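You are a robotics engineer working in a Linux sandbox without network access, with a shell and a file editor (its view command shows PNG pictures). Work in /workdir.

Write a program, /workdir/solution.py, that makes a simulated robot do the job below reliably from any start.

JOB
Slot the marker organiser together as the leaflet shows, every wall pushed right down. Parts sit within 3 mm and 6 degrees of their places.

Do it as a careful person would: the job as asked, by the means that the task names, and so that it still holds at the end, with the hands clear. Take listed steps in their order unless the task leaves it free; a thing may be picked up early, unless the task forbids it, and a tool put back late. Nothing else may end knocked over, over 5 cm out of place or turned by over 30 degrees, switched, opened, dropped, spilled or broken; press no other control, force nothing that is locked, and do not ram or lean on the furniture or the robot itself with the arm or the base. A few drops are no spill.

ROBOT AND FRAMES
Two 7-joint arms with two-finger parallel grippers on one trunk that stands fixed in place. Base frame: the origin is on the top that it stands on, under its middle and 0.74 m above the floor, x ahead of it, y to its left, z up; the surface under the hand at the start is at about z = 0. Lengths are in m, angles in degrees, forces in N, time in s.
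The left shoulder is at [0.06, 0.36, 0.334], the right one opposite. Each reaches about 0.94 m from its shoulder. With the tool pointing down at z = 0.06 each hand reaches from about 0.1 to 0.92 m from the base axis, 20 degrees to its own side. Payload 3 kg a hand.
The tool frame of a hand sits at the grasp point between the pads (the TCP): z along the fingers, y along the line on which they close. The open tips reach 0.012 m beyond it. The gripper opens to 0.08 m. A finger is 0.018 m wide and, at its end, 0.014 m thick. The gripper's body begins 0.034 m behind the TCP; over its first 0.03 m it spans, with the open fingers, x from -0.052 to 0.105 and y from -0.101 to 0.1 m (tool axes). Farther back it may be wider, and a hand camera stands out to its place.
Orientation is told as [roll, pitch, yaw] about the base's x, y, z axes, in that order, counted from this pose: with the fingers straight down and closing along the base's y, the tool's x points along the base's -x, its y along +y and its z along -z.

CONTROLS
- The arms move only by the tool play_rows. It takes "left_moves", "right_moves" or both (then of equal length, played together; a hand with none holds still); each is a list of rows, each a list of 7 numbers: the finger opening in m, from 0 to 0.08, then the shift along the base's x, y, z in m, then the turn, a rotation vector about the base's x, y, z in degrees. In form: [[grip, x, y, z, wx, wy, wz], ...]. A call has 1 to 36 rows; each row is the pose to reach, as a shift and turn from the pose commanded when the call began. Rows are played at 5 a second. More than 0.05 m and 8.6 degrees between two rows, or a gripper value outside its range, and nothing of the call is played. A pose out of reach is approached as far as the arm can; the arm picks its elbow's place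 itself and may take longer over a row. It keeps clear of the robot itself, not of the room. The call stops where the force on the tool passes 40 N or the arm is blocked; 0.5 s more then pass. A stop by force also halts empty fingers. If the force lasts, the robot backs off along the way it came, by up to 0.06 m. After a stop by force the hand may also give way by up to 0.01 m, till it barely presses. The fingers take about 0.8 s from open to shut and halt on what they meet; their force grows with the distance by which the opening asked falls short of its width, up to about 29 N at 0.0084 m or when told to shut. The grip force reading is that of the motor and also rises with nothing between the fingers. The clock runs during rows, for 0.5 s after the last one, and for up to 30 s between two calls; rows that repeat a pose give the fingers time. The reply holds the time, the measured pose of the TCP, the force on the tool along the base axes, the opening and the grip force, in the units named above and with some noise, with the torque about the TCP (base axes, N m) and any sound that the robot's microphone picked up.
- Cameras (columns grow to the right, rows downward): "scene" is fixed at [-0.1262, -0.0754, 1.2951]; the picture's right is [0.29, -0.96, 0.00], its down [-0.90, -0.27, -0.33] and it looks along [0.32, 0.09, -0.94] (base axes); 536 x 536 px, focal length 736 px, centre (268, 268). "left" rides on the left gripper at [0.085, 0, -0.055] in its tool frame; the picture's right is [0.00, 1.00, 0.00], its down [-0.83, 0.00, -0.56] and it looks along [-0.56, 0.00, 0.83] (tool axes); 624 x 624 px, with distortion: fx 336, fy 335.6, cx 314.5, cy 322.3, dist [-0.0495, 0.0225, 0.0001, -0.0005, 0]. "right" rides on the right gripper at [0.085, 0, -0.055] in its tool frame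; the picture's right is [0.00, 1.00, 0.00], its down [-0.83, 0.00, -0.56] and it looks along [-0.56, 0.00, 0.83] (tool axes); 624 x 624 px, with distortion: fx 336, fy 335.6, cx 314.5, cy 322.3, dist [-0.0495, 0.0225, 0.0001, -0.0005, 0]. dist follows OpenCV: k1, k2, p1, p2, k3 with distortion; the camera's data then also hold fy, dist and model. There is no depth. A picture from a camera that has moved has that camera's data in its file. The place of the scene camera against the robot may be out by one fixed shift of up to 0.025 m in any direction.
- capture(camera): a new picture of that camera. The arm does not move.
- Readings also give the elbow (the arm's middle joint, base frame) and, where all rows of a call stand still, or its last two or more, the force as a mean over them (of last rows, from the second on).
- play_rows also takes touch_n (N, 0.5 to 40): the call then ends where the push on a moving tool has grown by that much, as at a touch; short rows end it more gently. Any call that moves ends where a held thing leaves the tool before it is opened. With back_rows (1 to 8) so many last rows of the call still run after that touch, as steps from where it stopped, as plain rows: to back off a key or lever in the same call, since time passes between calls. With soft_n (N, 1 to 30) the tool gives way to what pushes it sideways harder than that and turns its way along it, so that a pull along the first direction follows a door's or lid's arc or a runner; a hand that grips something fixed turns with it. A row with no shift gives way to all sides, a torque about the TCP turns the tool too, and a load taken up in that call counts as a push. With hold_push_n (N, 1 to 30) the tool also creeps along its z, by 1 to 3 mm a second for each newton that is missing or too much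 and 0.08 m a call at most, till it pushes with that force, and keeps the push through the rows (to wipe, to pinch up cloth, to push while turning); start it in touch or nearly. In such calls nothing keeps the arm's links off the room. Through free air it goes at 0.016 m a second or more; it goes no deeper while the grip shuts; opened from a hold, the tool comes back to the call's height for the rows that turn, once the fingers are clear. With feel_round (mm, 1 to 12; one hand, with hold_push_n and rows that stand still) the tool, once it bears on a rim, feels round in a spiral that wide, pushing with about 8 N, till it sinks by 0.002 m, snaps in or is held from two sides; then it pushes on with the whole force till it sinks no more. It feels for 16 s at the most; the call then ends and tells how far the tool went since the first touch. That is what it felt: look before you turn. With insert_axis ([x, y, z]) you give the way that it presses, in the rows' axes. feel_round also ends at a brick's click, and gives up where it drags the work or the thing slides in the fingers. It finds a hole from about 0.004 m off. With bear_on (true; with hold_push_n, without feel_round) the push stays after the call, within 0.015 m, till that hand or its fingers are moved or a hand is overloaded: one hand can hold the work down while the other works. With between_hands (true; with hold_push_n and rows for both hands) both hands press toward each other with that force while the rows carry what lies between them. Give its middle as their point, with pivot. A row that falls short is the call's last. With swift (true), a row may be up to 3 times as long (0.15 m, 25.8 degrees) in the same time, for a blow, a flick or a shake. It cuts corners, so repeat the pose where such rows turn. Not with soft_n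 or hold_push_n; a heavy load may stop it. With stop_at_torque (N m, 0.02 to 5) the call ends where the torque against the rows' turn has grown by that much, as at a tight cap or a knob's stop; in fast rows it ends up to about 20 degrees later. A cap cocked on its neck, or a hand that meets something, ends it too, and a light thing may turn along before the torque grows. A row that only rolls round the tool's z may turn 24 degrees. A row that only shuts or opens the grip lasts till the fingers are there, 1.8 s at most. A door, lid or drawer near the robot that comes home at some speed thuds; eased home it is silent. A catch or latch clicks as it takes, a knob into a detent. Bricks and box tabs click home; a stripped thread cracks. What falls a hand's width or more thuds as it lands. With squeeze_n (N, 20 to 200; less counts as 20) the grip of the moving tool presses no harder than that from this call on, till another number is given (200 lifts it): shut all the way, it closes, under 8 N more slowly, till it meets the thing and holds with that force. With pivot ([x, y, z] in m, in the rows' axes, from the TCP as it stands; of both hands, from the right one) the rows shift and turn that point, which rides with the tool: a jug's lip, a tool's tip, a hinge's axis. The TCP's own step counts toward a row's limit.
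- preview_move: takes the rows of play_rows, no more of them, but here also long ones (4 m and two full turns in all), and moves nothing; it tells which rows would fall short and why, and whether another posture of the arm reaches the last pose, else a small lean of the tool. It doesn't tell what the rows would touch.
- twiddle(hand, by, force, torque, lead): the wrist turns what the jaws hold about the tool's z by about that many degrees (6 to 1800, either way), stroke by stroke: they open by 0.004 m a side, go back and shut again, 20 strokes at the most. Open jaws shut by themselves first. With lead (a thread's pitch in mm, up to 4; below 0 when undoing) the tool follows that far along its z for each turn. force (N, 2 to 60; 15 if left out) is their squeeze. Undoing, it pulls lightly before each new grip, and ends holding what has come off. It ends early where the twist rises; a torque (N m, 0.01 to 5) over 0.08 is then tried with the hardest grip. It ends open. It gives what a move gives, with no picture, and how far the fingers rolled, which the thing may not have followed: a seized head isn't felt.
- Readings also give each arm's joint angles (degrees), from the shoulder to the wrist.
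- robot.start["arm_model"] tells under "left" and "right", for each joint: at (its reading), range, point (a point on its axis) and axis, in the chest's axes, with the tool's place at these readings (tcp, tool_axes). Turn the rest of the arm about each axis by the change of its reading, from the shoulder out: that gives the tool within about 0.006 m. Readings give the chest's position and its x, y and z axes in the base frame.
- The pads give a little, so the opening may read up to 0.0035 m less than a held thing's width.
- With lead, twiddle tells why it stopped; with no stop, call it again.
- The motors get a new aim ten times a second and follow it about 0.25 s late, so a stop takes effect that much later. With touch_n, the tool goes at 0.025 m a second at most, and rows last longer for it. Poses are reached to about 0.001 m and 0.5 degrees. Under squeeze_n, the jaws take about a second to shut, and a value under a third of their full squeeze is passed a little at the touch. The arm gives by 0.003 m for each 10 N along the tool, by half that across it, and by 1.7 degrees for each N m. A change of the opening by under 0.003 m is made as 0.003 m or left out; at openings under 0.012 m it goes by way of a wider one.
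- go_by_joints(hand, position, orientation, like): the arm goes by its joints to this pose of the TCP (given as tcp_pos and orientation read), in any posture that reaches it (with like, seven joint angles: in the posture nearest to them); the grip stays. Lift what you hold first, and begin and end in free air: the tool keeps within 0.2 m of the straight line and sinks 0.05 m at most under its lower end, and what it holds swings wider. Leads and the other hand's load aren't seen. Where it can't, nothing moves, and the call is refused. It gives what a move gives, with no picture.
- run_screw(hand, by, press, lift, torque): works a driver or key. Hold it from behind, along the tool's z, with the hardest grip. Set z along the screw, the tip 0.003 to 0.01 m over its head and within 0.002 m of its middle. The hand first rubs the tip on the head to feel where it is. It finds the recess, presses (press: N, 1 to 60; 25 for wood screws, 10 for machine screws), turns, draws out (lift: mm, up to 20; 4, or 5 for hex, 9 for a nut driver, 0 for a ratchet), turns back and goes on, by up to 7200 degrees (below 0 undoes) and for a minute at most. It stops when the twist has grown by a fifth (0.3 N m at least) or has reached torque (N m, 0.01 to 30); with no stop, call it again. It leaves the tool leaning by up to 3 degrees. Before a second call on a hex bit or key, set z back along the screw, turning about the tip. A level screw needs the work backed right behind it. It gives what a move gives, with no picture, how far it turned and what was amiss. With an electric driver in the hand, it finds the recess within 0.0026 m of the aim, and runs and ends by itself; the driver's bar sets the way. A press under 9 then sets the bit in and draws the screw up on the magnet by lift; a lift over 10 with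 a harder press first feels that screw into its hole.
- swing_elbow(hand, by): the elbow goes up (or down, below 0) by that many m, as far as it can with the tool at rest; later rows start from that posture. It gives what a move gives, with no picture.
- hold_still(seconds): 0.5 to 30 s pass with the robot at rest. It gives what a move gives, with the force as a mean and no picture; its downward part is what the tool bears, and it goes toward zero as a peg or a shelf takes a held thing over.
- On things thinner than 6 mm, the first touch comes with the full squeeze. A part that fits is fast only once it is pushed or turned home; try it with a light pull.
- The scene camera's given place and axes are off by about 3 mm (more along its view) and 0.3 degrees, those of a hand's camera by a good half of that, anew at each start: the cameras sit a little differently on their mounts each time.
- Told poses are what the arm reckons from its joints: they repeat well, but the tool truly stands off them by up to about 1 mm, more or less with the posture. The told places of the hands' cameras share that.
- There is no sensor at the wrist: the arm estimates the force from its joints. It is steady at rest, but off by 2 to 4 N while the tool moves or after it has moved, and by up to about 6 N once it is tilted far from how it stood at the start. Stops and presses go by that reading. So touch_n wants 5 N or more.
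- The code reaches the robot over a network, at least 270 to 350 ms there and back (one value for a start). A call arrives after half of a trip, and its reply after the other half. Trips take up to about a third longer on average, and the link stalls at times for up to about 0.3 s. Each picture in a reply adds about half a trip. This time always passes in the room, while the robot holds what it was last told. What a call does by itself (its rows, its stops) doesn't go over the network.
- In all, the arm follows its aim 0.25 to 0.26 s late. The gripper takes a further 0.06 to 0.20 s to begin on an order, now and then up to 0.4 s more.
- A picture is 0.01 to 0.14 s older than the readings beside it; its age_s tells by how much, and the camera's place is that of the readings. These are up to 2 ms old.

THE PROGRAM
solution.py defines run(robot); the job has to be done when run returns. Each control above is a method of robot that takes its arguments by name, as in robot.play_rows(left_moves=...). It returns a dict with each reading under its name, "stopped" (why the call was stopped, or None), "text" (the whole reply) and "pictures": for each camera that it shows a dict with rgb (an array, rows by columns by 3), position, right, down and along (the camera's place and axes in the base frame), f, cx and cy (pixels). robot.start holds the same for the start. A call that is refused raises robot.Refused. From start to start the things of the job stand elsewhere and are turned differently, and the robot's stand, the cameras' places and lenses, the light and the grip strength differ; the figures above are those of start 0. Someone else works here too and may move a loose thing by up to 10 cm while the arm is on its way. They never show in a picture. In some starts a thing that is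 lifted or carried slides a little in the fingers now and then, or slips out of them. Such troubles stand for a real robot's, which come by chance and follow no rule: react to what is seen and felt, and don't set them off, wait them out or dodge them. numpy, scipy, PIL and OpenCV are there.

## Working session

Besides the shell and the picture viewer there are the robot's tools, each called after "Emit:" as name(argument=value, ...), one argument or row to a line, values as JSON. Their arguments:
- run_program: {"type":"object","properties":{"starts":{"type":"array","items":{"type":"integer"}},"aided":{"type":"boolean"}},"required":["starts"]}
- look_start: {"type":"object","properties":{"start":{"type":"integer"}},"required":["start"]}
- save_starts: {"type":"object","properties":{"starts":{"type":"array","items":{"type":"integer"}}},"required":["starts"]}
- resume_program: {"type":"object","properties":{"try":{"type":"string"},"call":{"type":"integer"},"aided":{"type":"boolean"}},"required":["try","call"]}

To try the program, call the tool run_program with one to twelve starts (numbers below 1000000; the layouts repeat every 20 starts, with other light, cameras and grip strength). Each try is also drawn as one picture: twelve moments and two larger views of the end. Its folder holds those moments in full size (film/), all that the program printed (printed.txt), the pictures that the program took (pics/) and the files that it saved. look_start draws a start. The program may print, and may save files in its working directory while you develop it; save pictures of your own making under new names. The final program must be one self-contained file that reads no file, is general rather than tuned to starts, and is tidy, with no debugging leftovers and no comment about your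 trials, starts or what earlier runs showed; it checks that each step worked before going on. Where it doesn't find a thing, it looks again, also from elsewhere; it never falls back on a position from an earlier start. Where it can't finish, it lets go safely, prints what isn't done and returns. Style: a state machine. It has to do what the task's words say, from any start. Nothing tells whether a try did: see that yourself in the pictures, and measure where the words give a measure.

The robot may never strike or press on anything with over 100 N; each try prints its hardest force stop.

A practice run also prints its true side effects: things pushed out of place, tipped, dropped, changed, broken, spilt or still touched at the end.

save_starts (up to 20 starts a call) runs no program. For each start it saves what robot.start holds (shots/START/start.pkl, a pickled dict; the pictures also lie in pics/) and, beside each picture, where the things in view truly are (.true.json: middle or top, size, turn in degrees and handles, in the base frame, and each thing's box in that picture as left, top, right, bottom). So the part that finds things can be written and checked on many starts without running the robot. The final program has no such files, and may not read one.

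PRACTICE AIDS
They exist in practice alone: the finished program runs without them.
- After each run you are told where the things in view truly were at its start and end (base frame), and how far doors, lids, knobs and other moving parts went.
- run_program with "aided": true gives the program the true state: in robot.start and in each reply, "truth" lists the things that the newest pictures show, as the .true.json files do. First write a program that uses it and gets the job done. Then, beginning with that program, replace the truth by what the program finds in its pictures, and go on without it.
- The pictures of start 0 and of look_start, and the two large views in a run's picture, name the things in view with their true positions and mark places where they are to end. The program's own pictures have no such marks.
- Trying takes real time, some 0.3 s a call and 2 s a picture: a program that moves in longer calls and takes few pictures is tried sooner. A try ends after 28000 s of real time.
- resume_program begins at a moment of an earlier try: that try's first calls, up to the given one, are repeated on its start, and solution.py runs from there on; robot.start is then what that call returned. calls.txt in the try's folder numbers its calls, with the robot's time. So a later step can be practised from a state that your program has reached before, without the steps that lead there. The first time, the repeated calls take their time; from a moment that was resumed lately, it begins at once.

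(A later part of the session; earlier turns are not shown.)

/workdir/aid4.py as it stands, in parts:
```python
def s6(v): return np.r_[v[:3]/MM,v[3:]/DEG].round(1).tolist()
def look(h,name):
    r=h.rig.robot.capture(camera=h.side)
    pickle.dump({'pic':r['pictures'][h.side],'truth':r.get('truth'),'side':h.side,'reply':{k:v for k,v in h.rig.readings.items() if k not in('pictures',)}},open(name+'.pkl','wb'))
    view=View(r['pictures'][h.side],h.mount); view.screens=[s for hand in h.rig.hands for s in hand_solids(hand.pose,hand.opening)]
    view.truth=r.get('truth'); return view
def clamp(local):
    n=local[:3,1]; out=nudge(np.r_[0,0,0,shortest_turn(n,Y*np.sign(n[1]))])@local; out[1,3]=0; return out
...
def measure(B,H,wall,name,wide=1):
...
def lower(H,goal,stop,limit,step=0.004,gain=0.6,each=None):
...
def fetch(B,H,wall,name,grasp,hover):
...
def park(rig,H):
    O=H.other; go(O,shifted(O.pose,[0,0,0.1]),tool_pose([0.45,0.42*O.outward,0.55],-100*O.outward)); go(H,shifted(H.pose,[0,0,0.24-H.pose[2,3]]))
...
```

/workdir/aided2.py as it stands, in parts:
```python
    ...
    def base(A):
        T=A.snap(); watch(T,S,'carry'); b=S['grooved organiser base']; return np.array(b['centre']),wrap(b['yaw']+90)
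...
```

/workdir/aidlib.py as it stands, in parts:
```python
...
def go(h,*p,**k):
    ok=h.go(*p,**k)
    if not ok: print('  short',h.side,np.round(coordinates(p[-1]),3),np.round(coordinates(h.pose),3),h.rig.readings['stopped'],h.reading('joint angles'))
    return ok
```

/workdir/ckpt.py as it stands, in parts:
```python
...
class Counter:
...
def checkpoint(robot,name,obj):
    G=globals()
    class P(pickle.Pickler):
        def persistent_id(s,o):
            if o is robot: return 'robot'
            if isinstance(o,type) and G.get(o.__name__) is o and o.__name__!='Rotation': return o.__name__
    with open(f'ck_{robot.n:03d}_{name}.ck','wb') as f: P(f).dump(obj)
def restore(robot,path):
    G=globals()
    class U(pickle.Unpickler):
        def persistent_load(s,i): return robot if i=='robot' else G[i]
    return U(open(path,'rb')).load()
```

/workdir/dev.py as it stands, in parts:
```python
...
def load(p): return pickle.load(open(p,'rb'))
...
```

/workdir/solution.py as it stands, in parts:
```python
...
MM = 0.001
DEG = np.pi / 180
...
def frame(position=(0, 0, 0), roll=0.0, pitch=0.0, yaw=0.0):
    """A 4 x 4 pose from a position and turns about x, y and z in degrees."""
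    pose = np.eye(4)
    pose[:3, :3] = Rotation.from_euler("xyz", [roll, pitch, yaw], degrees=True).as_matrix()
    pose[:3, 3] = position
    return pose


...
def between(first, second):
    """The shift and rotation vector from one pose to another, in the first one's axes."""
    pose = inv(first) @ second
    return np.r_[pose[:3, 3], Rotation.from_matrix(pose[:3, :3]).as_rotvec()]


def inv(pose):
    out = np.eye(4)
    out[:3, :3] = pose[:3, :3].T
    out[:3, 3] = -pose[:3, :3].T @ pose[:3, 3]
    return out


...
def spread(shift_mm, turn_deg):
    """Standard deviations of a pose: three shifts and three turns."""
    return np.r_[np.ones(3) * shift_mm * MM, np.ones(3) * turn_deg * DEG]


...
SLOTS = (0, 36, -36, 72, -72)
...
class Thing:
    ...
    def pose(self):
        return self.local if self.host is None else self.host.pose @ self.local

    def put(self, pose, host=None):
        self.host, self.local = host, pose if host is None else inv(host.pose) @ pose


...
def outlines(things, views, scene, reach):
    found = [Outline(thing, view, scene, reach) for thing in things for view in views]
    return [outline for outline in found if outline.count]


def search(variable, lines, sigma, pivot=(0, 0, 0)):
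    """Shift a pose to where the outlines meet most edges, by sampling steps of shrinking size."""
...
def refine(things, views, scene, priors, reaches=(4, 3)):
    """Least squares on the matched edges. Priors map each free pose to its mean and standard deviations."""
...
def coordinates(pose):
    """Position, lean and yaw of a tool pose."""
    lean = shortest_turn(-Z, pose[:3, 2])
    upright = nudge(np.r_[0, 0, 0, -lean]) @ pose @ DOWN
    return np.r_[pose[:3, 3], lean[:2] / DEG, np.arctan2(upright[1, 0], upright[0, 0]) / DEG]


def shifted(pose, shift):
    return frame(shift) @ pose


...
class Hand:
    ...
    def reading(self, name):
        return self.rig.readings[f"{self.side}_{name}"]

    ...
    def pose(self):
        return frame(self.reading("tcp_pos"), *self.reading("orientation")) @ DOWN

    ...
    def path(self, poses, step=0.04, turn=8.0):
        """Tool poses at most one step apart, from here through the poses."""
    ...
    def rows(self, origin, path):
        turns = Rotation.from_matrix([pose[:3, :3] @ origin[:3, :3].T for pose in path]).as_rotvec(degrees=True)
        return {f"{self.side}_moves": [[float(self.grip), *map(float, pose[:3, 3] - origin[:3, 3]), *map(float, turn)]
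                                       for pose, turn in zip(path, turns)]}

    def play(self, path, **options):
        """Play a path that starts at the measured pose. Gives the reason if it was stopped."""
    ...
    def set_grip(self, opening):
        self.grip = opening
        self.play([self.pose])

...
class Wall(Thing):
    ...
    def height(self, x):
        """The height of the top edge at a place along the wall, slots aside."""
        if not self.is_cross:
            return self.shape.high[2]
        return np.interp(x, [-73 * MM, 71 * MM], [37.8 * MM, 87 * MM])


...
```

```bash
cd /workdir; cat ckpt.py aidlib.py aid4.py exp1.py
```

```text
# ---- development only
import pickle,io,os,sys,time
class Counter:
    def __init__(s,robot,n=0): s.robot,s.n,s.start=robot,n,robot.start
    def __getattr__(s,name):
        f=getattr(s.robot,name)
        if not callable(f): return f
        def call(**k):
            s.n+=1; r=f(**k); s.last=r
            if r.get('truth'): s.truth=r['truth']
            with open('log.txt','a') as o: o.write(f"{s.n} {name} {','.join(x for x in k if x.endswith('moves'))} { {a:b for a,b in k.items() if not a.endswith('moves')} } t={r.get('clock')} {r.get('stopped')} {r.get('sound','')}\n")
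            return r
        return call
def checkpoint(robot,name,obj):
    G=globals()
    class P(pickle.Pickler):
        def persistent_id(s,o):
            if o is robot: return 'robot'
            if isinstance(o,type) and G.get(o.__name__) is o and o.__name__!='Rotation': return o.__name__
    with open(f'ck_{robot.n:03d}_{name}.ck','wb') as f: P(f).dump(obj)
def restore(robot,path):
    G=globals()
    class U(pickle.Unpickler):
        def persistent_load(s,i): return robot if i=='robot' else G[i]
    return U(open(path,'rb')).load()

def truth_find(T,name,near=None):
    c=[t for t in T if name in t['name']]
    if near is not None: c.sort(key=lambda t:np.linalg.norm(np.array(t['centre'][:2])-near[:2]))
    return c[0] if c else None
def snap(h,name):
    r=h.rig.robot.capture(camera=h.side)
    pickle.dump({'pic':r['pictures'][h.side],'truth':r.get('truth'),'side':h.side,'reply':{k:v for k,v in h.rig.readings.items() if k not in('pictures',)}},open(name+'.pkl','wb'))
    return r.get('truth')
def go(h,*p,**k):
    ok=h.go(*p,**k)
    if not ok: print('  short',h.side,np.round(coordinates(p[-1]),3),np.round(coordinates(h.pose),3),h.rig.readings['stopped'],h.reading('joint angles'))
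    return ok
def s6(v): return np.r_[v[:3]/MM,v[3:]/DEG].round(1).tolist()
def look(h,name):
    r=h.rig.robot.capture(camera=h.side)
    pickle.dump({'pic':r['pictures'][h.side],'truth':r.get('truth'),'side':h.side,'reply':{k:v for k,v in h.rig.readings.items() if k not in('pictures',)}},open(name+'.pkl','wb'))
    view=View(r['pictures'][h.side],h.mount); view.screens=[s for hand in h.rig.hands for s in hand_solids(hand.pose,hand.opening)]
    view.truth=r.get('truth'); return view
def clamp(local):
    n=local[:3,1]; out=nudge(np.r_[0,0,0,shortest_turn(n,Y*np.sign(n[1]))])@local; out[1,3]=0; return out
def flat(pose): return frame((*pose[:2,3],MAT*MM),yaw=np.arctan2(pose[1,0],pose[0,0])/DEG)
def seated(w):
    d=between(w.seat,w.local); return w.seat@nudge(d*([0,0,1,0,1,0] if w.is_cross else [0,0,1,1,1,0]))
def measure(B,H,wall,name,wide=1):
    own,obs=look(H,name+'_own'),look(H.other,name+'_obs'); views=[own,obs]; scene=B.things
    fixed=B.built+[B.label]; B.base.local=flat(B.base.local)
    search(B.base,outlines(fixed,[own],scene,20),spread((2.5,2.5,.1),(.01,.01,1)))
    search(obs.slack,outlines(fixed,[obs],scene,8),spread(1.5,.1))
    pri={own.slack:(np.eye(4),spread(.5,.08)),obs.slack:(np.eye(4),spread(1,.15)),B.base:(flat(B.base.local),spread((3,3,.5),(.03,.03,1)))}
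    for w in B.built[1:]:
        search(w,outlines([w],views,scene,12),spread((.5,.1,1),(3,.7,.05)))
        pri[w]=(seated(w),spread((.7,.2,1),(1,.5,.1)))
    refine(fixed,views,scene,pri,(5,))
    if wall.host is H:
        pivot=inv(wall.local)[:3,3]
        if wide: search(wall,outlines([wall],[obs],scene,24),spread((3,.1,3),(.1,3,.1)),pivot)
        search(wall,outlines([wall],views,scene,8),spread((1,.1,1),(.1,1,.1)),pivot)
        pri[wall]=(clamp(wall.local),spread((3,.1,3),(.1,3,.1)))
        fixed=fixed+[wall]
    refine(fixed,views,scene,pri,(5,3,3))
    return views
def lower(H,goal,stop,limit,step=0.004,gain=0.6,each=None):
    aim=H.pose; log=[]
    while True:
        left=H.pose[2,3]-goal[2,3]; sag=H.pose[2,3]-aim[2,3]
        miss=(goal@inv(H.pose)); turn=Rotation.from_matrix(miss[:3,:3]).as_rotvec(degrees=True)*gain
        side=np.clip((goal[:2,3]-H.pose[:2,3])*gain,-.0008,.0008)
        if sag>0.0025: side*=0; turn*=0
        dz=-min(step,max(0.002,left-stop))
        H.rig.readings=H.rig.robot.play_rows(**{H.side+'_moves':[[H.grip,*side,dz/2,*turn],[H.grip,*side,dz,*turn]]})
        aim=shifted(aim,[*side,dz]); d=(H.pose[:3,3]-goal[:3,3])/MM; F=(H.pose[2,3]-aim[2,3])/MM/0.3
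        log.append(f"{d[2]:.1f}:{F:.0f}({d[0]:.1f},{d[1]:.1f})")
        if each: each(log[-1])
        if H.rig.readings['stopped'] or F>limit or (stop>0 and d[2]*MM<stop+0.001) or d[2]<-6: break
    if not each: print('   lower',' '.join(log),H.reading('force'),H.rig.readings.get('sound',''))
    return F
def align(B,H,wall,name,hover):
    for k,hs in enumerate(((hover+0.008,hover+0.003),(hover-0.002,))):
        views=measure(B,H,wall,f'{name}_{k}')
        at=lambda h:B.base.pose@frame((0,0,h))@wall.seat
        for h in hs: H.go(at(h)@inv(wall.local))
def state(B): return ' '.join(w.name[:1]+str(s6(between(w.seat,w.local))).replace(' ','') for w in B.built[1:])
def press(B,H,wall,x,limit):
    g=wall.pose@tool_pose((x,0,wall.height(x)+0.012),0); g=tool_pose(g[:3,3],coordinates(g)[5]); goal=B.base.pose@wall.seat@tool_pose((x,0,wall.height(x)+0.012),0)
    H.grip=0; H.go(shifted(g,[0,0,0.03]),shifted(g,[0,0,0.004]),step=0.02); lower(H,goal,0,limit,0.003); H.go(shifted(g,[0,0,0.05]))
def long_insert(B,H,wall,name):
    align(B,H,wall,name,0.012)
    goal=B.base.pose@wall.seat@inv(wall.local); F=lower(H,goal,0,16)
    H.play([frame((0,0,F*0.3*MM))@H.pose]); wall.put(wall.pose,B.base); H.set_grip(0.014); H.go(shifted(H.pose,[0,0,0.07]))
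    for k in range(3):
        measure(B,H,wall,f'{name}_done{k}'); print(name,state(B))
        ends=[carry(inv(wall.seat)@wall.local,(x,0,0))[2] for x in (-.085,.085)]
        if max(ends)<0.0013: break
        press(B,H,wall,0.054*(1 if ends[1]>ends[0] else -1),16)
def fetch(B,H,wall,name,grasp,hover):
    for attempt in range(3):
        g=wall.pose@grasp; H.grip=0.018
        go(H,shifted(g,[0,0,0.24-g[2,3]]),shifted(g,[0,0,0.07])); v=look(H,name+'_rack')
        search(wall,outlines([wall],[v],B.things,12),spread((2,1,.3),(1,.2,.3)))
        refine([wall],[v],B.things,{wall:(wall.local,spread((1,1,.3),(.5,.2,.5)))})
        t=truth_find(v.truth,wall.name,wall.pose[:3,3]); 
        if t['tilt']>5: print('fallen'); return False
        g=wall.pose@grasp; g=tool_pose(g[:3,3],coordinates(g)[5]); go(H,g,step=0.02); H.set_grip(0)
        wall.put(wall.pose,H); wall.local=clamp(wall.local)
        up=0.125; goal=B.base.pose@frame((0,0,hover+0.013))@wall.seat@inv(wall.local)
        go(H,shifted(g,[0,0,up]),shifted(g,[0,0.1 if wall.is_cross else -0.15,up]),shifted(goal,[0,0,g[2,3]+up-goal[2,3]]),goal,step=0.02)
        if H.opening>0.002: break
        print('lost',name); wall.put(g@wall.local)
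    c=carry(B.base.pose@wall.seat,(0,0,0.03)); O=H.other
    vp=viewpoint(c+[0,0,0.04],-80,25,0.3,100,25) if wall.is_cross else viewpoint(c,65,35,0.3,-115,25)
    O.grip=0.08; go(O,shifted(vp,[0,0,0.1]),vp); return True
def park(rig,H):
    O=H.other; go(O,shifted(O.pose,[0,0,0.1]),tool_pose([0.45,0.42*O.outward,0.55],-100*O.outward)); go(H,shifted(H.pose,[0,0,0.24-H.pose[2,3]]))
def first(robot):
    rig=Rig(robot); L,R=rig.hands; TP=tool_pose; B=Bench()
    rest={L:TP([0.45,0.42,0.55],-100),R:TP([0.45,-0.42,0.55],100)}
    for h in rig.hands: go(h,shifted(h.pose,[0,0,0.38-h.pose[2,3]]),rest[h])
    for h in (L,R):
        s=h.outward
        if h is L:
            go(h,TP([0.36,0.05,0.36],0,(0,25))); T=look(h,'top').truth
            c=truth_find(T,'base')['centre']; B.base.put(frame((c[0],c[1],0.009)))
            for w in B.long_walls: c=truth_find(T,w.name)['centre']; w.put(frame((c[0],c[1],0.009),yaw=90))
            for w,t in zip(B.cross_walls,sorted([t for t in T if 'cross' in t['name']],key=lambda t:-t['centre'][1])): w.put(frame((*t['centre'][:2],0.009),yaw=t['yaw']))
            B.add_rack(B.long_walls,50); B.add_rack(B.cross_walls,40)
        views=[]; c=B.base.pose[:3,3]+[0,0,0.02]
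        for i,(az,el,dist,yaw) in enumerate(((180,75,0.24,0),(-90*s,70,0.24,90*s),(0,65,0.24,-180*s),(90*s,70,0.24,-90*s))):
            go(h,viewpoint(c,az,el,dist,yaw)); views.append(look(h,f'{h.side}_cal{i}'))
        use=[B.base,B.label]+B.long_walls
        search(h.mount,outlines(use,views,B.things,14),spread((2,2,3),0.2))
        pri={h.mount:(np.eye(4),spread((2,2,4),0.2)),B.base:(B.base.local,spread((3,3,.5),(.2,.2,1)))}
        for w in B.long_walls: pri[w]=(w.local,spread((1,1,.5),(1,.3,.5)))
        for v in views: pri[v.slack]=(np.eye(4),spread(.3,.04))
        refine(use,views,B.things,pri,(5,3,3))
        go(h,TP([0.36,0.25*s,0.36],-100*s),rest[h])
    checkpoint(robot,'cal',(rig,B))
    for wall,dep in zip(B.long_walls,(.012,.012,.004,.004)):
        if not fetch(B,R,wall,wall.name[:3],TP((0,0,wall.height(0)-dep),0),0.012): return
        long_insert(B,R,wall,wall.name[:3]); park(rig,R); checkpoint(robot,wall.name,(rig,B))
    go(R,TP([0.36,-0.25,0.36],100),rest[R]); checkpoint(robot,'long',(rig,B))
    return rig,B
def cross(robot,rig,B,i,gx):
    L,R=rig.hands; wall=B.cross_walls[i]; wall.seat=frame((0,SLOTS[i]*MM,0.02)); name=f'cr{i}'
    if not fetch(B,L,wall,name,tool_pose((gx,0,wall.height(gx)-0.010),0),0.080): return
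    align(B,L,wall,name,0.080); checkpoint(robot,name,(rig,B))
    trace(robot,rig,B,wall,name)
def trace(robot,rig,B,wall,name):
    H=wall.host; goal=B.base.pose@wall.seat@inv(wall.local); k=[0]
    def each(t):
        k[0]+=1; measure(B,H,wall,f'{name}_s{k[0]}',0)
        e=s6(between(B.base.pose@wall.seat,wall.pose))
        print(t,np.round(H.reading('force')).astype(int),'wall',e,'lean',[round(float(between(w.seat,w.local)[3]/DEG),1) for w in B.long_walls],'y',[round(float(between(w.seat,w.local)[0]/MM),1) for w in B.long_walls])
    lower(H,goal,0,22,0.005,each=each)
def run(robot):
    robot=Counter(robot); r=first(robot)
    if r: cross(robot,*r,0,0.040)
def run(robot):
    robot=Counter(robot,135); rig,B=restore(robot,'/workdir/runs/018_start3/ck_135_long.ck'); rig.readings=robot.start
    L,H=rig.hands; wall=B.cross_walls[0]; k=[0]; TP=tool_pose; wall.seat=frame((0,0,0.02)); B.base.local=flat(B.base.local)
    def see(t=''):
        k[0]+=1; v=measure(B,H,wall,f'e{k[0]}',0); e=s6(between(B.base.pose@wall.seat,wall.pose)); T=v[1].truth
        print(t,e,'lean',[round(float(between(w.seat,w.local)[3]/DEG),1) for w in B.long_walls],'y',[round(float(between(w.seat,w.local)[0]/MM),1) for w in B.long_walls],truth_find(T,'blue')['tilt'],np.round(H.reading('force')).astype(int),(B.base.pose[:2,3]*1000).round(1))
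    g=wall.pose@TP((0.040,0,wall.height(0.04)-0.010),0); H.grip=0.018
    go(H,shifted(g,[0,0,0.15]),shifted(g,[0,0,0.07])); v=look(H,'rack')
    search(wall,outlines([wall],[v],B.things,12),spread((2,1,.3),(1,.2,.3)))
    refine([wall],[v],B.things,{wall:(wall.local,spread((1,1,.3),(.5,.2,.5)))})
    g=wall.pose@TP((0.040,0,wall.height(0.04)-0.010),0); g=TP(g[:3,3],coordinates(g)[5]); go(H,g,step=0.02); H.set_grip(0)
    wall.put(wall.pose,H); wall.local=clamp(wall.local)
    at=lambda x,h:B.base.pose@frame((x*MM,between(B.long_walls[0].seat,B.long_walls[0].local)[0],h*MM))@wall.seat@inv(wall.local)
    go(H,shifted(g,[0,0,0.125]),at(0,105),at(0,93),step=0.02); print(H.opening)
    hold=lambda d,u=0:B.base.pose@TP((0.060,0.083+d,0.089+u),90,(-85,0))
    for x,y in ((0.265,0.05),(0.265,-0.05),(0.315,0.15),(0.315,0.05)):
        p=TP((x+0.06,y+0.083,0.098),90,(-85,0)); print(x,y,L.reaches(shifted(p,[0,0.1,0.2]),shifted(p,[0,0.1,0.03]),p))
    L.grip=0.08; go(L,hold(0.1,0.2),hold(0.1,0.03)); print(L.reading('joint angles'),L.reading('elbow'))
    measure(B,H,wall,'w',1); see(); H.go(at(0,86)); H.go(at(0,78)); see(); H.go(at(0,72)); H.go(at(0,66)); see()
    L.grip=0.03; go(L,hold(0.03),hold(0),step=0.02); L.set_grip(0.008); print(L.reading('joint angles'),L.opening); see('hold')
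    checkpoint(robot,'hold',(rig,B))
    for h in (52,36,24,14):
        F=lower(H,at(0,0),h*MM,18,0.004); see(h)
        if F>18: break
    else:
        L.grip=0.03; go(L,hold(0),hold(0.1,0.03),step=0.02); F=lower(H,at(0,0),0,20,0.004); see()
        H.play([frame((0,0,F*0.3*MM))@H.pose]); wall.put(wall.pose,B.base); H.set_grip(0.014); H.go(shifted(H.pose,[0,0,0.07])); see('free')
        checkpoint(robot,'one',(rig,B))
```

```bash
cd /workdir; cat dev.py tools.py; ls runs runs/018_start3 runs/018_start3/pics | head -120; ls shots shots/0 shots/0/pics; cat my/lab.py
```

```text
import sys,glob,pickle,time
sys.path.insert(0,'/workdir')
for f in sorted(glob.glob('/workdir/src/*.py')): exec(compile(open(f).read(),f,'exec'))
def load(p): return pickle.load(open(p,'rb'))
def draw(view,outlines,out=None,scale=2,crop=None):
    im=cv2.resize(view.picture['rgb'][:,:,::-1],None,fx=scale,fy=scale,interpolation=cv2.INTER_CUBIC)
    for o in outlines:
        if not o.count or o.view is not view: continue
        f,m=o.match(np.zeros(o.count),1.5)
        for p,n,ff,mm in zip(o.pixels,o.normal,f,m):
            q=(p+0.5)*scale-0.5
            cv2.circle(im,tuple(np.round(q*8).astype(int)),10,(0,255,0) if ff>0.25 else (0,0,255),-1,cv2.LINE_AA,3)
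    im=np.rot90(im,2).copy()
    if out: cv2.imwrite(out,im)
    return im
np.set_printoptions(precision=2,suppress=True,linewidth=200)
def show6(v): return np.r_[v[:3]/MM,v[3:]/DEG].round(2)
def dview(d,mounts):
    side=d.get('side'); v=View(d['pic'],mounts[side]); r=d['reply']
    v.screens=[x for s in ('left','right') for x in hand_solids(tool_pose_r(r,s),r[s+'_gripper_width'])]
    return v
def tool_pose_r(reply,side):
    return frame(reply[side+'_tcp_pos'],*reply[side+'_orientation'])@np.diag([-1,1,-1,1.])
def from_truth(t):
    n=t['name']; c=t['centre']
    if 'base' in n: return Thing('base',frame([c[0],c[1],0.009],yaw=t['yaw']+90),base_plate(),'walnut')
    if 'cross' in n: return Thing('cross',frame([c[0],c[1],t['foot_top_z'][0]],yaw=t['yaw']),cross_wall(),'birch')
    if 'long' in n: k=n.split()[0]; return Thing(k,frame([c[0],c[1],t['foot_top_z'][0]],yaw=t['yaw']),long_wall(HEIGHTS[k]),k)
def wire(view,items,scale=1.5):
    im=cv2.resize(view.picture['rgb'][:,:,::-1],None,fx=scale,fy=scale,interpolation=cv2.INTER_CUBIC)
    for pose,shape,col in items:
        uv,ok=view.project(carry(pose,shape.edges[:,0]))
        for p in uv[ok]: cv2.circle(im,tuple(np.round(((p+.5)*scale-.5)*8).astype(int)),7,col,-1,cv2.LINE_AA,3)
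    return np.rot90(im,2).copy()
import pickle,numpy as np,cv2
def load(p): return pickle.load(open(p,'rb'))
def proj(pic,P):
    P=np.asarray(P,float); d=P-pic['position']
    x=d@pic['right']; y=d@pic['down']; z=d@pic['along']
    x=x/z; y=y/z
    k=pic.get('dist')
    if k is not None:
        r2=x*x+y*y; q=1+k[0]*r2+k[1]*r2*r2+k[4]*r2**3
        x,y=x*q+2*k[2]*x*y+k[3]*(r2+2*x*x), y*q+k[2]*(r2+2*y*y)+2*k[3]*x*y
    return np.stack([pic['f']*x+pic['cx'],pic.get('fy',pic['f'])*y+pic['cy']],-1)
def rect(pic,o,u,v,ur,vr,s=5,grid=10):
    a=np.arange(ur[0]*s,ur[1]*s)/s/1000; b=np.arange(vr[1]*s,vr[0]*s,-1)/s/1000
    P=np.array(o)+a[None,:,None]*np.array(u)+b[:,None,None]*np.array(v)
    uv=proj(pic,P).astype(np.float32)
    im=cv2.remap(pic['rgb'][:,:,::-1],uv[...,0],uv[...,1],cv2.INTER_CUBIC)
    if grid:
        for g in range(int(np.ceil(ur[0]/grid))*grid,ur[1],grid):
            c=int((g-ur[0])*s); cv2.line(im,(c,0),(c,10),(255,255,255),1); cv2.putText(im,str(g),(c-10,22),0,0.35,(255,255,255),1)
            for h in range(int(np.ceil(vr[0]/grid))*grid,vr[1],grid): cv2.circle(im,(c,int((vr[1]-h)*s)),1,(255,255,255),-1)
        for g in range(int(np.ceil(vr[0]/grid))*grid,vr[1],grid):
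            c=int((vr[1]-g)*s); cv2.putText(im,str(g),(0,c+3),0,0.35,(255,255,255),1)
    return im
def sheet(D,names,cols=3,out='my/c.png',scale=1.0):
    ims=[]
    for n in names:
        im=np.rot90(load(f'{D}/{n}.pkl')['pic']['rgb'][:,:,::-1],2).copy()
        if scale!=1: im=cv2.resize(im,None,fx=scale,fy=scale,interpolation=cv2.INTER_AREA)
        cv2.putText(im,n,(5,18),0,0.6,(0,0,255),2); ims.append(im)
    while len(ims)%cols: ims.append(ims[0]*0)
    cv2.imwrite(out,np.vstack([np.hstack(ims[i:i+cols]) for i in range(0,len(ims),cols)]))
runs:
002_start1
003_start6
004_start4
005_start4
006_start4
007_start4
008_start4
009_start13
010_start0
011_start5
012_start0
012_start1
012_start2
012_start3
012_start7
012_start9
013_start1
013_start7
014_start0
014_start1
014_start2
014_start3
014_start4
014_start9
015_start3
016_start3
017_start1
017_start3
018_start3
019_start3
020_start3
021_start3
022_start3
023_start3

runs/018_start3:
blu_0_obs.pkl
blu_0_own.pkl
blu_1_obs.pkl
blu_1_own.pkl
blu_done0_obs.pkl
blu_done0_own.pkl
blu_rack.pkl
calls.txt
ck_022_cal.ck
ck_048_blue.ck
ck_073_red.ck
ck_108_orange.ck
ck_134_yellow.ck
ck_135_long.ck
ck_148_cr0.ck
cr0_0_obs.pkl
cr0_0_own.pkl
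cr0_1_obs.pkl
cr0_1_own.pkl
cr0_rack.pkl
cr0_s10_obs.pkl
cr0_s10_own.pkl
cr0_s11_obs.pkl
cr0_s11_own.pkl
cr0_s12_obs.pkl
cr0_s12_own.pkl
cr0_s1_obs.pkl
cr0_s1_own.pkl
cr0_s2_obs.pkl
cr0_s2_own.pkl
cr0_s3_obs.pkl
cr0_s3_own.pkl
cr0_s4_obs.pkl
cr0_s4_own.pkl
cr0_s5_obs.pkl
cr0_s5_own.pkl
cr0_s6_obs.pkl
cr0_s6_own.pkl
cr0_s7_obs.pkl
cr0_s7_own.pkl
cr0_s8_obs.pkl
cr0_s8_own.pkl
cr0_s9_obs.pkl
cr0_s9_own.pkl
film
film.png
left_cal0.pkl
left_cal1.pkl
left_cal2.pkl
left_cal3.pkl
log.txt
ora_0_obs.pkl
ora_0_own.pkl
ora_1_obs.pkl
ora_1_own.pkl
ora_done0_obs.pkl
ora_done0_own.pkl
ora_done1_obs.pkl
ora_done1_own.pkl
ora_rack.pkl
pics
printed.txt
red_0_obs.pkl
red_0_own.pkl
red_1_obs.pkl
red_1_own.pkl
red_done0_obs.pkl
red_done0_own.pkl
red_rack.pkl
right_cal0.pkl
right_cal1.pkl
right_cal2.pkl
right_cal3.pkl
solution.py
top.pkl
yel_0_obs.pkl
yel_0_own.pkl
yel_1_obs.pkl
yel_1_own.pkl
yel_done0_obs.pkl
yel_done0_own.pkl
yel_rack.pkl

shots:
0
1
10
11
12
13
14
15
16
17
18
19
2
3
4
5
6
7
8
9

shots/0:
pics
start.pkl

shots/0/pics:
000_left.json
000_left.png
000_left.true.json
000_right.json
000_right.png
000_right.true.json
000_scene.json
000_scene.png
000_scene.true.json
from dev import *
COL={'blue':(255,60,0),'red':(0,0,255),'orange':(0,140,255),'yellow':(0,255,255),'birch':(200,0,200),'walnut':(30,60,100),'mat':(0,110,0),'white':(255,255,255)}
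def lab(v):
    hue=unit(v.rgb+1); m=np.stack([2-2*(hue@unit(np.array(s,np.float32)).T).max(-1) for s in PAINTS.values()],-1)
    im=np.array([COL[k] for k in PAINTS],np.uint8)[m.argmin(-1)]; im[m.min(-1)>0.12**2]=0
    return im
mounts={s:Thing('m',np.eye(4)) for s in('left','right')}
rows=[]
for f in sys.argv[1:]:
    v=dview(load(f'runs/{f}.pkl'),mounts)
    rows.append(np.vstack([np.rot90(v.picture['rgb'][:,:,::-1],2),np.rot90(lab(v),2)]))
im=np.hstack(rows); cv2.imwrite('my/c.png',cv2.resize(im,None,fx=.75,fy=.75,interpolation=cv2.INTER_AREA))
```

View /workdir/start0/pics/000_scene.png

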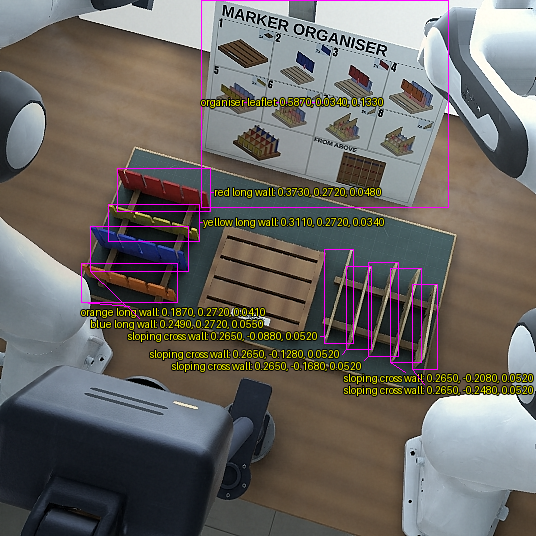

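```bash
cd /workdir; ls runs/023_start3 | grep -v pkl; cat runs/023_start3/printed.txt; tail -5 runs/023_start3/calls.txt; tail -5 runs/023_start3/log.txt; cat shots/0/pics/000_scene.true.json | head -60
```

```text
calls.txt
ck_162_hold.ck
ck_198_one.ck
film
film.png
log.txt
pics
printed.txt
solution.py
0.004
0.265 0.05 False
0.265 -0.05 False
0.315 0.15 False
0.315 0.05 False
[-8.4, 19.3, 13.1, 155.5, 94.1, 80.4, 5.3] [0.2409, 0.3679, 0.6059]
 [1.4, 1.3, 92.4, 0.0, -0.3, -0.1] lean [0.3, -0.2, 1.8, 0.2] y [0.6, -0.1, 0.5, 0.5] 0 [ 0 -1 -2] [312.9 -52.6]
 [0.5, -0.6, 76.9, 0.1, -0.3, 0.5] lean [0.1, -0.1, 1.8, 0.2] y [0.6, -0.1, 0.4, 0.5] 0 [ 1 -1  2] [312.9 -52.6]
 [0.9, 0.9, 66.9, 0.1, -0.1, -0.0] lean [0.3, -0.1, 1.5, 0.2] y [0.5, -0.1, 0.3, 0.4] 0 [ 0 -2  3] [312.9 -52.8]
[-1.3, 29.3, 22.7, 147.7, 108.8, 73.3, 1.2] 0.008
hold [1.1, 0.5, 67.1, 0.1, -0.5, -0.1] lean [0.2, -0.1, 1.4, 0.2] y [0.3, -0.2, 0.3, 0.0] 0 [ 0 -1  2] [312.8 -52.4]
   lower 63.4:-0(0.2,0.1) 59.4:-0(-0.4,0.1) 55.5:0(0.4,0.3) 51.9:-0(0.1,0.0) [1.4, -0.9, 3.1] 
52 [-0.3, 0.2, 51.1, 0.2, 0.0, -0.1] lean [-2.1, -0.5, 1.3, 0.1] y [0.1, -0.2, 0.2, 0.1] 2 [ 1 -1  3] [313.2 -51.9]
   lower 47.1:0(-0.2,-0.4) 43.3:1(-0.1,0.1) 39.0:-0(-0.3,-0.3) 35.9:-1(0.2,-0.2) [2.8, 0.0, 3.1] 
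36 [-0.4, 0.2, 36.2, 0.1, 0.2, 0.4] lean [-2.4, -0.5, 1.2, 0.1] y [0.3, 0.1, 0.4, 0.2] 3 [3 0 3] [313.4 -52.3]
   lower 31.9:-1(-0.1,0.1) 28.0:-0(0.1,0.3) 24.5:1(-0.1,-0.1) [-0.2, -0.1, 4.5] 
24 [-1.3, 0.1, 25.0, -0.0, -0.9, -0.1] lean [-2.3, -0.5, 1.2, 0.2] y [0.2, 0.0, 0.2, 0.1] 2 [0 0 4] [313.5 -52.2]
   lower 21.3:-1(-2.0,0.1) 19.6:6(-1.2,0.0) 13.1:-2(-0.7,0.1) [-1.2, 0.3, 4.6] 
14 [-1.3, 0.1, 13.3, -0.0, 0.2, 0.0] lean [-1.6, -0.5, -0.4, -0.3] y [0.2, 0.0, 0.3, -0.0] 2 [-1  0  5] [313.5 -52. ]
   lower 8.9:0(-0.7,-0.4) 5.3:1(-0.5,-0.1) 1.9:3(0.2,-0.1) 1.9:10(0.2,0.0) 1.8:16(0.2,0.1) 1.8:23(0.4,0.2) [-9.1, -6.5, 26.4] 
 [1.3, 0.7, 1.0, 0.2, 0.7, 0.0] lean [1.5, 1.9, 1.9, 1.0] y [0.2, 0.1, 0.3, 0.2] 1 [-9 -6 26] [313.7 -52. ]
free [1.1, 0.1, -0.5, -0.1, -0.3, -0.1] lean [0.2, 2.1, 2.1, 1.7] y [0.2, 0.1, 0.3, 0.4] 0 [ 1 -1 -1] [313.3 -52.4]
194 309.2 s play_rows
195 311.0 s play_rows
196 313.0 s play_rows
197 313.4 s capture
198 313.8 s capture
194 play_rows right_moves {} t=309.2 None 
195 play_rows right_moves {} t=311.0 None 
196 play_rows right_moves {} t=313.0 None 
197 capture  {'camera': 'right'} t=None None 
198 capture  {'camera': 'left'} t=None None 
{"time_s": 0.0, "things": [{"name": "yellow long wall", "centre": [0.311, 0.272, 0.034], "size": [0.17, 0.004, 0.049], "yaw": -90.0, "tilt": 0, "foot_top_z": [0.009, 0.058], "box": [108, 204, 199, 241]}, {"name": "orange long wall", "centre": [0.187, 0.272, 0.041], "size": [0.17, 0.004, 0.063], "yaw": -90.0, "tilt": 0, "foot_top_z": [0.009, 0.072], "box": [81, 263, 177, 302]}, {"name": "red long wall", "centre": [0.373, 0.272, 0.048], "size": [0.17, 0.004, 0.077], "yaw": -90.0, "tilt": 0, "foot_top_z": [0.009, 0.086], "box": [117, 168, 210, 211]}, {"name": "blue long wall", "centre": [0.249, 0.272, 0.055], "size":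 [0.17, 0.004, 0.091], "yaw": -90.0, "tilt": 0, "foot_top_z": [0.009, 0.1], "box": [90, 226, 188, 271]}, {"name": "sloping cross wall", "centre": [0.265, -0.088, 0.052], "size": [0.15, 0.004, 0.087], "yaw": 0.0, "tilt": 0, "foot_top_z": [0.009, 0.096], "box": [324, 249, 353, 343]}, {"name": "sloping cross wall", "centre": [0.265, -0.128, 0.052], "size": [0.15, 0.004, 0.087], "yaw": -180.0, "tilt": 0, "foot_top_z": [0.009, 0.096], "box": [346, 266, 371, 349]}, {"name": "sloping cross wall", "centre": [0.265, -0.168, 0.052], "size": [0.15, 0.004, 0.087], "yaw": 0.0, "tilt": 0, "foot_top_z": [0.009, 0.096], "box": [368, 262, 398, 356]}, {"name": "sloping cross wall", "centre": [0.265, -0.208, 0.052], "size": [0.15, 0.004, 0.087], "yaw": 0.0, "tilt": 0, "foot_top_z": [0.009, 0.096], "box": [390, 268, 421, 362]}, {"name": "sloping cross wall", "centre": [0.265, -0.248, 0.052], "size": [0.15, 0.004, 0.087], "yaw": -180.0, "tilt": 0, "foot_top_z": [0.009, 0.096], "box": [412, 284, 437, 369]}, {"name": "organiser leaflet", "centre": [0.587, 0.034, 0.133], "size": [0.42, 0.193, 0.265], "yaw": -90.0, "tilt": 0, "foot_top_z": [0.0, 0.265], "box": [201, 0, 448, 207]}]}
```

```bash
cd /workdir; cat > exp2.py <<'EOF'
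def run(robot):
    robot=Counter(robot,198); rig,B=restore(robot,'/workdir/runs/023_start3/ck_198_one.ck'); rig.readings=robot.start
    L,H=rig.hands; k=[0]; TP=tool_pose
    hold=lambda d,u=0:B.base.pose@TP((0.060,0.083+d,0.089+u),90,(-85,0))
    for x,y in ((0.265,0.05),(0.265,-0.05),(0.315,0.15),(0.315,0.05)):
        p=TP((x+0.06,y+0.083,0.098),90,(-85,0))
        print(x,y,robot.preview_move(**L.rows(L.pose,L.path([shifted(p,[0,0.1,0.2]),shifted(p,[0,0.1,0.03]),p],0.25,45)))['text'][:700])
    print({k:v for k,v in robot.last.items() if k!='text'})
    for i in range(1,5):
        wall=B.cross_walls[i]; wall.seat=frame((0,SLOTS[i]*MM,0.02))
        def see(t=''):
            k[0]+=1; v=measure(B,H,wall,f'e{k[0]}',0); e=s6(between(B.base.pose@wall.seat,wall.pose)); T=v[1].truth
            print(t,e,'lean',[round(float(between(w.seat,w.local)[3]/DEG),1) for w in B.long_walls],'y',[round(float(between(w.seat,w.local)[0]/MM),1) for w in B.long_walls],np.round(H.reading('force')).astype(int),(B.base.pose[:2,3]*1000).round(1))
        grasp=TP((0.040,0,wall.height(0.04)-0.010),0)
        g=wall.pose@grasp; H.grip=0.018
        go(H,shifted(H.pose,[0,0,0.24-H.pose[2,3]]),shifted(g,[0,0,0.15]),shifted(g,[0,0,0.07])); v=look(H,f'rack{i}')
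        search(wall,outlines([wall],[v],B.things,12),spread((2,1,.3),(1,.2,.3)))
        refine([wall],[v],B.things,{wall:(wall.local,spread((1,1,.3),(.5,.2,.5)))})
        g=wall.pose@grasp; g=TP(g[:3,3],coordinates(g)[5]); go(H,g,step=0.02); H.set_grip(0)
        wall.put(wall.pose,H); wall.local=clamp(wall.local)
        at=lambda x,h:B.base.pose@frame((x*MM,0,h*MM))@wall.seat@inv(wall.local)
        go(H,shifted(g,[0,0,0.125]),at(0,105),at(0,93),step=0.02); print(H.opening,H.reading('joint angles'))
        if H.opening<0.002: print('lost'); return
        measure(B,H,wall,'w',1); see(); H.go(at(0,86)); H.go(at(0,78)); see(); H.go(at(0,72)); H.go(at(0,66)); see()
        for h in (36,14):
            F=lower(H,at(0,0),h*MM,18,0.004); see(h)
            if F>18: return
        F=lower(H,at(0,0),0,20,0.004); see()
        H.play([frame((0,0,F*0.3*MM))@H.pose]); wall.put(wall.pose,B.base); H.set_grip(0.014); H.go(shifted(H.pose,[0,0,0.07])); see('free')
        checkpoint(robot,f'cr{i}',(rig,B))
EOF
cat src/*.py ckpt.py aidlib.py aid4.py exp2.py > solution.py
```

```text
(no output)
```

Emit:
resume_program(
  try="023_start3",
  call=198,
  aided=true,
)

```text
start 3: the program ran to its end; ended at 331 s after 9 calls; force stops 0; side effects: none; picture: runs/024_start3/film.png
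truly, at the start (base frame, m): yellow long wall middle [0.361, 0.172, 0.034], turned -90.0 degrees; orange long wall middle [0.237, 0.172, 0.041], turned -90.0 degrees; red long wall middle [0.423, 0.172, 0.048], turned -90.0 degrees; blue long wall middle [0.299, 0.172, 0.055], turned -90.0 degrees; sloping cross wall middle [0.315, -0.188, 0.052], turned 0.0 degrees; sloping cross wall middle [0.315, -0.228, 0.052], turned -180.0 degrees; sloping cross wall middle [0.315, -0.268, 0.052], turned 0.0 degrees; sloping cross wall middle [0.315, -0.308, 0.052], turned 0.0 degrees; sloping cross wall middle [0.315, -0.348, 0.052], turned -180.0 degrees; organiser leaflet middle [0.629, 0.069, 0.133], turned -91.0 degrees; organiser work board middle [0.355, -0.05, 0.012], turned -90.0 degrees; grooved organiser base middle [0.315, -0.05, 0.019], turned -90.0 degrees
truly, at the end (base frame, m): yellow long wall middle [0.255, -0.053, 0.046], turned -89.0 degrees; orange long wall middle [0.295, -0.052, 0.053], turned -89.0 degrees; red long wall middle [0.336, -0.052, 0.06], turned -89.0 degrees; blue long wall middle [0.374, -0.051, 0.067], turned -89.0 degrees; sloping cross wall middle [0.315, -0.052, 0.073], turned 1.0 degrees; sloping cross wall middle [0.315, -0.228, 0.052], turned -180.0 degrees; sloping cross wall middle [0.315, -0.268, 0.052], turned 0.0 degrees; sloping cross wall middle [0.315, -0.308, 0.052], turned 0.0 degrees; sloping cross wall middle [0.315, -0.348, 0.052], turned -180.0 degrees; organiser work board middle [0.355, -0.05, 0.012], turned -90.0 degrees; grooved organiser base middle [0.314, -0.052, 0.019], turned -89.0 degrees; organiser leaflet middle [0.629, 0.069, 0.133], turned -91.0 degrees
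0.265 0.05 every row is in reach
0.265 -0.05 every row is in reach
0.315 0.15 every row is in reach
0.315 0.05 every row is in reach
{'stopped': None, 'every row is in reach': '', 'truth': [{'name': 'yellow long wall', 'centre': [0.255, -0.053, 0.046], 'size': [0.17, 0.004, 0.049], 'yaw': -89.0, 'tilt': 2, 'foot_top_z': [0.021, 0.07]}, {'name': 'orange long wall', 'centre': [0.295, -0.052, 0.053], 'size': [0.17, 0.004, 0.063], 'yaw': -89.0, 'tilt': 2, 'foot_top_z': [0.021, 0.084]}, {'name': 'red long wall', 'centre': [0.336, -0.052, 0.06], 'size': [0.17, 0.004, 0.077], 'yaw': -89.0, 'tilt': 2, 'foot_top_z': [0.021, 0.098]}, {'name': 'blue long wall', 'centre': [0.374, -0.051, 0.067], 'size': [0.17, 0.004, 0.091], 'yaw': -89.0, 'tilt': 0, 'foot_top_z': [0.021, 0.112]}, {'name': 'sloping cross wall', 'centre': [0.315, -0.052, 0.073], 'size': [0.15, 0.004, 0.087], 'yaw': 1.0, 'tilt': 0, 'foot_top_z': [0.029, 0.116]}, {'name': 'sloping cross wall', 'centre': [0.315, -0.228, 0.052], 'size': [0.15, 0.004, 0.087], 'yaw': -180.0, 'tilt': 0, 'foot_top_z': [0.009, 0.096]}, {'name': 'sloping cross wall', 'centre': [0.315, -0.268, 0.052], 'size': [0.15, 0.004, 0.087], 'yaw': 0.0, 'tilt': 0, 'foot_top_z': [0.009, 0.096]}, {'name': 'sloping cross wall', 'centre': [0.315, -0.308, 0.052], 'size': [0.15, 0.004, 0.087], 'yaw': 0.0, 'tilt': 0, 'foot_top_z': [0.009, 0.096]}, {'name': 'sloping cross wall', 'centre': [0.315, -0.348, 0.052], 'size': [0.15, 0.004, 0.087], 'yaw': -180.0, 'tilt': 0, 'foot_top_z': [0.009, 0.096]}, {'name': 'grooved organiser base', 'centre': [0.314, -0.052, 0.019], 'size': [0.192, 0.164, 0.02], 'yaw': -89.0, 'tilt': 0, 'foot_top_z': [0.009, 0.029]}, {'name': 'organiser work board', 'centre': [0.355, -0.05, 0.012], 'size': [0.64, 0.31, 0.023], 'yaw': -90.0, 'tilt':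 0, 'foot_top_z': [0.0, 0.023]}, {'name': 'organiser leaflet', 'centre': [0.629, 0.069, 0.133], 'size': [0.42, 0.193, 0.265], 'yaw': -91.0, 'tilt': 0, 'foot_top_z': [0.0, 0.265]}], 'pictures': {}}
  short right [ 2.75e-01 -2.28e-01  1.45e-01  0.00e+00 -0.00e+00 -1.80e+02] [ 2.760e-01 -2.270e-01  1.660e-01 -2.000e-01  9.900e-02 -1.798e+02] None [-25.3, -98.6, 81.4, 173.8, 82.2, 99.6, -199.3]
  short right [ 2.74000e-01 -2.27000e-01  7.50000e-02  0.00000e+00 -0.00000e+00
 -1.79872e+02] [ 2.78000e-01 -2.26000e-01  1.48000e-01 -2.01000e-01  2.99000e-01
 -1.79799e+02] None [-24.9, -98.6, 86.4, 173.8, 87.0, 99.2, -198.9]
0.0 [-34.6, -60.5, 74.9, 137.8, 59.3, 77.4, 6.3]
lost
```

```bash
cd /workdir; python3 -c "
import pickle,numpy as np
np.set_printoptions(precision=4,suppress=True,linewidth=200)
s=pickle.load(open('shots/0/start.pkl','rb'))
for side in ('left','right'):
  m=s['arm_model'][side]
  for k,v in m.items(): print(side,k,np.array(v).tolist())
print([k for k in s])
"; cat runs/024_start3/log.txt
```

```text
left at [3.67, 2.21, 1.48, 118.26, -0.07, 59.52, 5.2]
left range [[-164.0, 164.0], [-99.0, 99.0], [-164.0, 164.0], [6.0, 174.0], [-164.0, 164.0], [-33.0, 179.0], [-209.0, 119.0]]
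left point [[0.06, 0.36, 0.0], [0.06, 0.36, 0.0], [0.0722, 0.3592, 0.3158], [0.1543, 0.3518, 0.3126], [0.5256, 0.3182, 0.189], [0.5256, 0.3182, 0.189], [0.6132, 0.3103, 0.082]]
left axis [[0.0, 0.0, -1.0], [0.064, 0.9979, 0.0], [-0.0385, 0.0025, -0.9993], [0.0898, 0.996, -0.001], [-0.8584, 0.0779, 0.5071], [0.0904, 0.9959, 0.0], [-0.0001, 0.0, 1.0]]
left slides [False, False, False, False, False, False, False]
left tcp [0.6132, 0.3103, -0.018]
left tool_axes [[-1.0, -0.0002, -0.0001], [-0.0002, 1.0, 0.0], [0.0001, 0.0, -1.0]]
right at [13.49, -8.85, 4.71, 125.16, 0.79, 63.69, 17.77]
right range [[-164.0, 164.0], [-99.0, 99.0], [-164.0, 164.0], [6.0, 174.0], [-164.0, 164.0], [-33.0, 179.0], [-209.0, 119.0]]
right point [[0.06, -0.36, 0.0], [0.06, -0.36, 0.0], [0.0127, -0.3713, 0.3123], [0.0902, -0.3458, 0.3249], [0.4524, -0.2284, 0.2285], [0.4524, -0.2284, 0.2285], [0.5361, -0.2016, 0.1214]]
right axis [[0.0, 0.0, 1.0], [-0.2332, 0.9724, 0.0], [-0.1496, -0.0359, 0.9881], [-0.3113, 0.9502, -0.0126], [0.8534, 0.2737, -0.4437], [-0.3055, 0.9522, -0.0002], [-0.0004, -0.0004, -1.0]]
right slides [False, False, False, False, False, False, False]
right tcp [0.5361, -0.2016, 0.0214]
right tool_axes [[-1.0, -0.0003, 0.0004], [-0.0003, 1.0, -0.0004], [-0.0004, -0.0004, -1.0]]
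['stopped', 'text', 'clock', 'left_tcp_pos', 'left_orientation', 'left_force', 'left_moment', 'left_gripper_width', 'left_grasp_force', 'left_joint angles', 'left_elbow', 'right_tcp_pos', 'right_orientation', 'right_force', 'right_moment', 'right_gripper_width', 'right_grasp_force', 'right_joint angles', 'right_elbow', 'chest position', 'chest axes', 'pictures', 'arm_model']
199 preview_move left_moves {} t=None None 
200 preview_move left_moves {} t=None None 
201 preview_move left_moves {} t=None None 
202 preview_move left_moves {} t=None None 
203 play_rows right_moves {} t=321.6 None 
204 capture  {'camera': 'right'} t=None None 
205 play_rows right_moves {} t=323.3 None 
206 play_rows right_moves {} t=324.7 None 
207 play_rows right_moves {} t=330.9 None 
```

```bash
cd /workdir; cat > exp2.py <<'EOF'
def run(robot):
    robot=Counter(robot,198); rig,B=restore(robot,'/workdir/runs/023_start3/ck_198_one.ck'); rig.readings=robot.start
    H,R=rig.hands; k=[0]; TP=tool_pose
    rest={H:TP([0.45,0.42,0.55],-100),R:TP([0.45,-0.42,0.55],100)}
    go(R,shifted(R.pose,[0,0,0.15]),rest[R]); go(H,shifted(H.pose,[0,0,0.2]),TP([0.35,0.1,0.3],0))
    for i in range(1,5):
        wall=B.cross_walls[i]; wall.seat=frame((0,SLOTS[i]*MM,0.02))
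        def see(t=''):
            k[0]+=1; v=measure(B,H,wall,f'e{k[0]}',0); e=s6(between(B.base.pose@wall.seat,wall.pose)); T=v[1].truth
            print(t,e,'lean',[round(float(between(w.seat,w.local)[3]/DEG),1) for w in B.long_walls],'y',[round(float(between(w.seat,w.local)[0]/MM),1) for w in B.long_walls],np.round(H.reading('force')).astype(int),(B.base.pose[:2,3]*1000).round(1))
        grasp=TP((0.040,0,wall.height(0.04)-0.010),0)
        if not fetch(B,H,wall,f'cr{i}',grasp,0.080): return
        print(H.opening,H.reading('joint angles'))
        at=lambda x,h:B.base.pose@frame((x*MM,0,h*MM))@wall.seat@inv(wall.local)
        measure(B,H,wall,'w',1); see(); H.go(at(0,86)); H.go(at(0,78)); see(); H.go(at(0,72)); H.go(at(0,66)); see()
        for h in (36,14):
            F=lower(H,at(0,0),h*MM,18,0.004); see(h)
            if F>18: return
        F=lower(H,at(0,0),0,20,0.004); see()
        H.play([frame((0,0,F*0.3*MM))@H.pose]); wall.put(wall.pose,B.base); H.set_grip(0.014); H.go(shifted(H.pose,[0,0,0.07])); see('free')
        park(rig,H)
        checkpoint(robot,f'cr{i}',(rig,B))
EOF
cat src/*.py ckpt.py aidlib.py aid4.py exp2.py > solution.py
```

```text
(no output)
```

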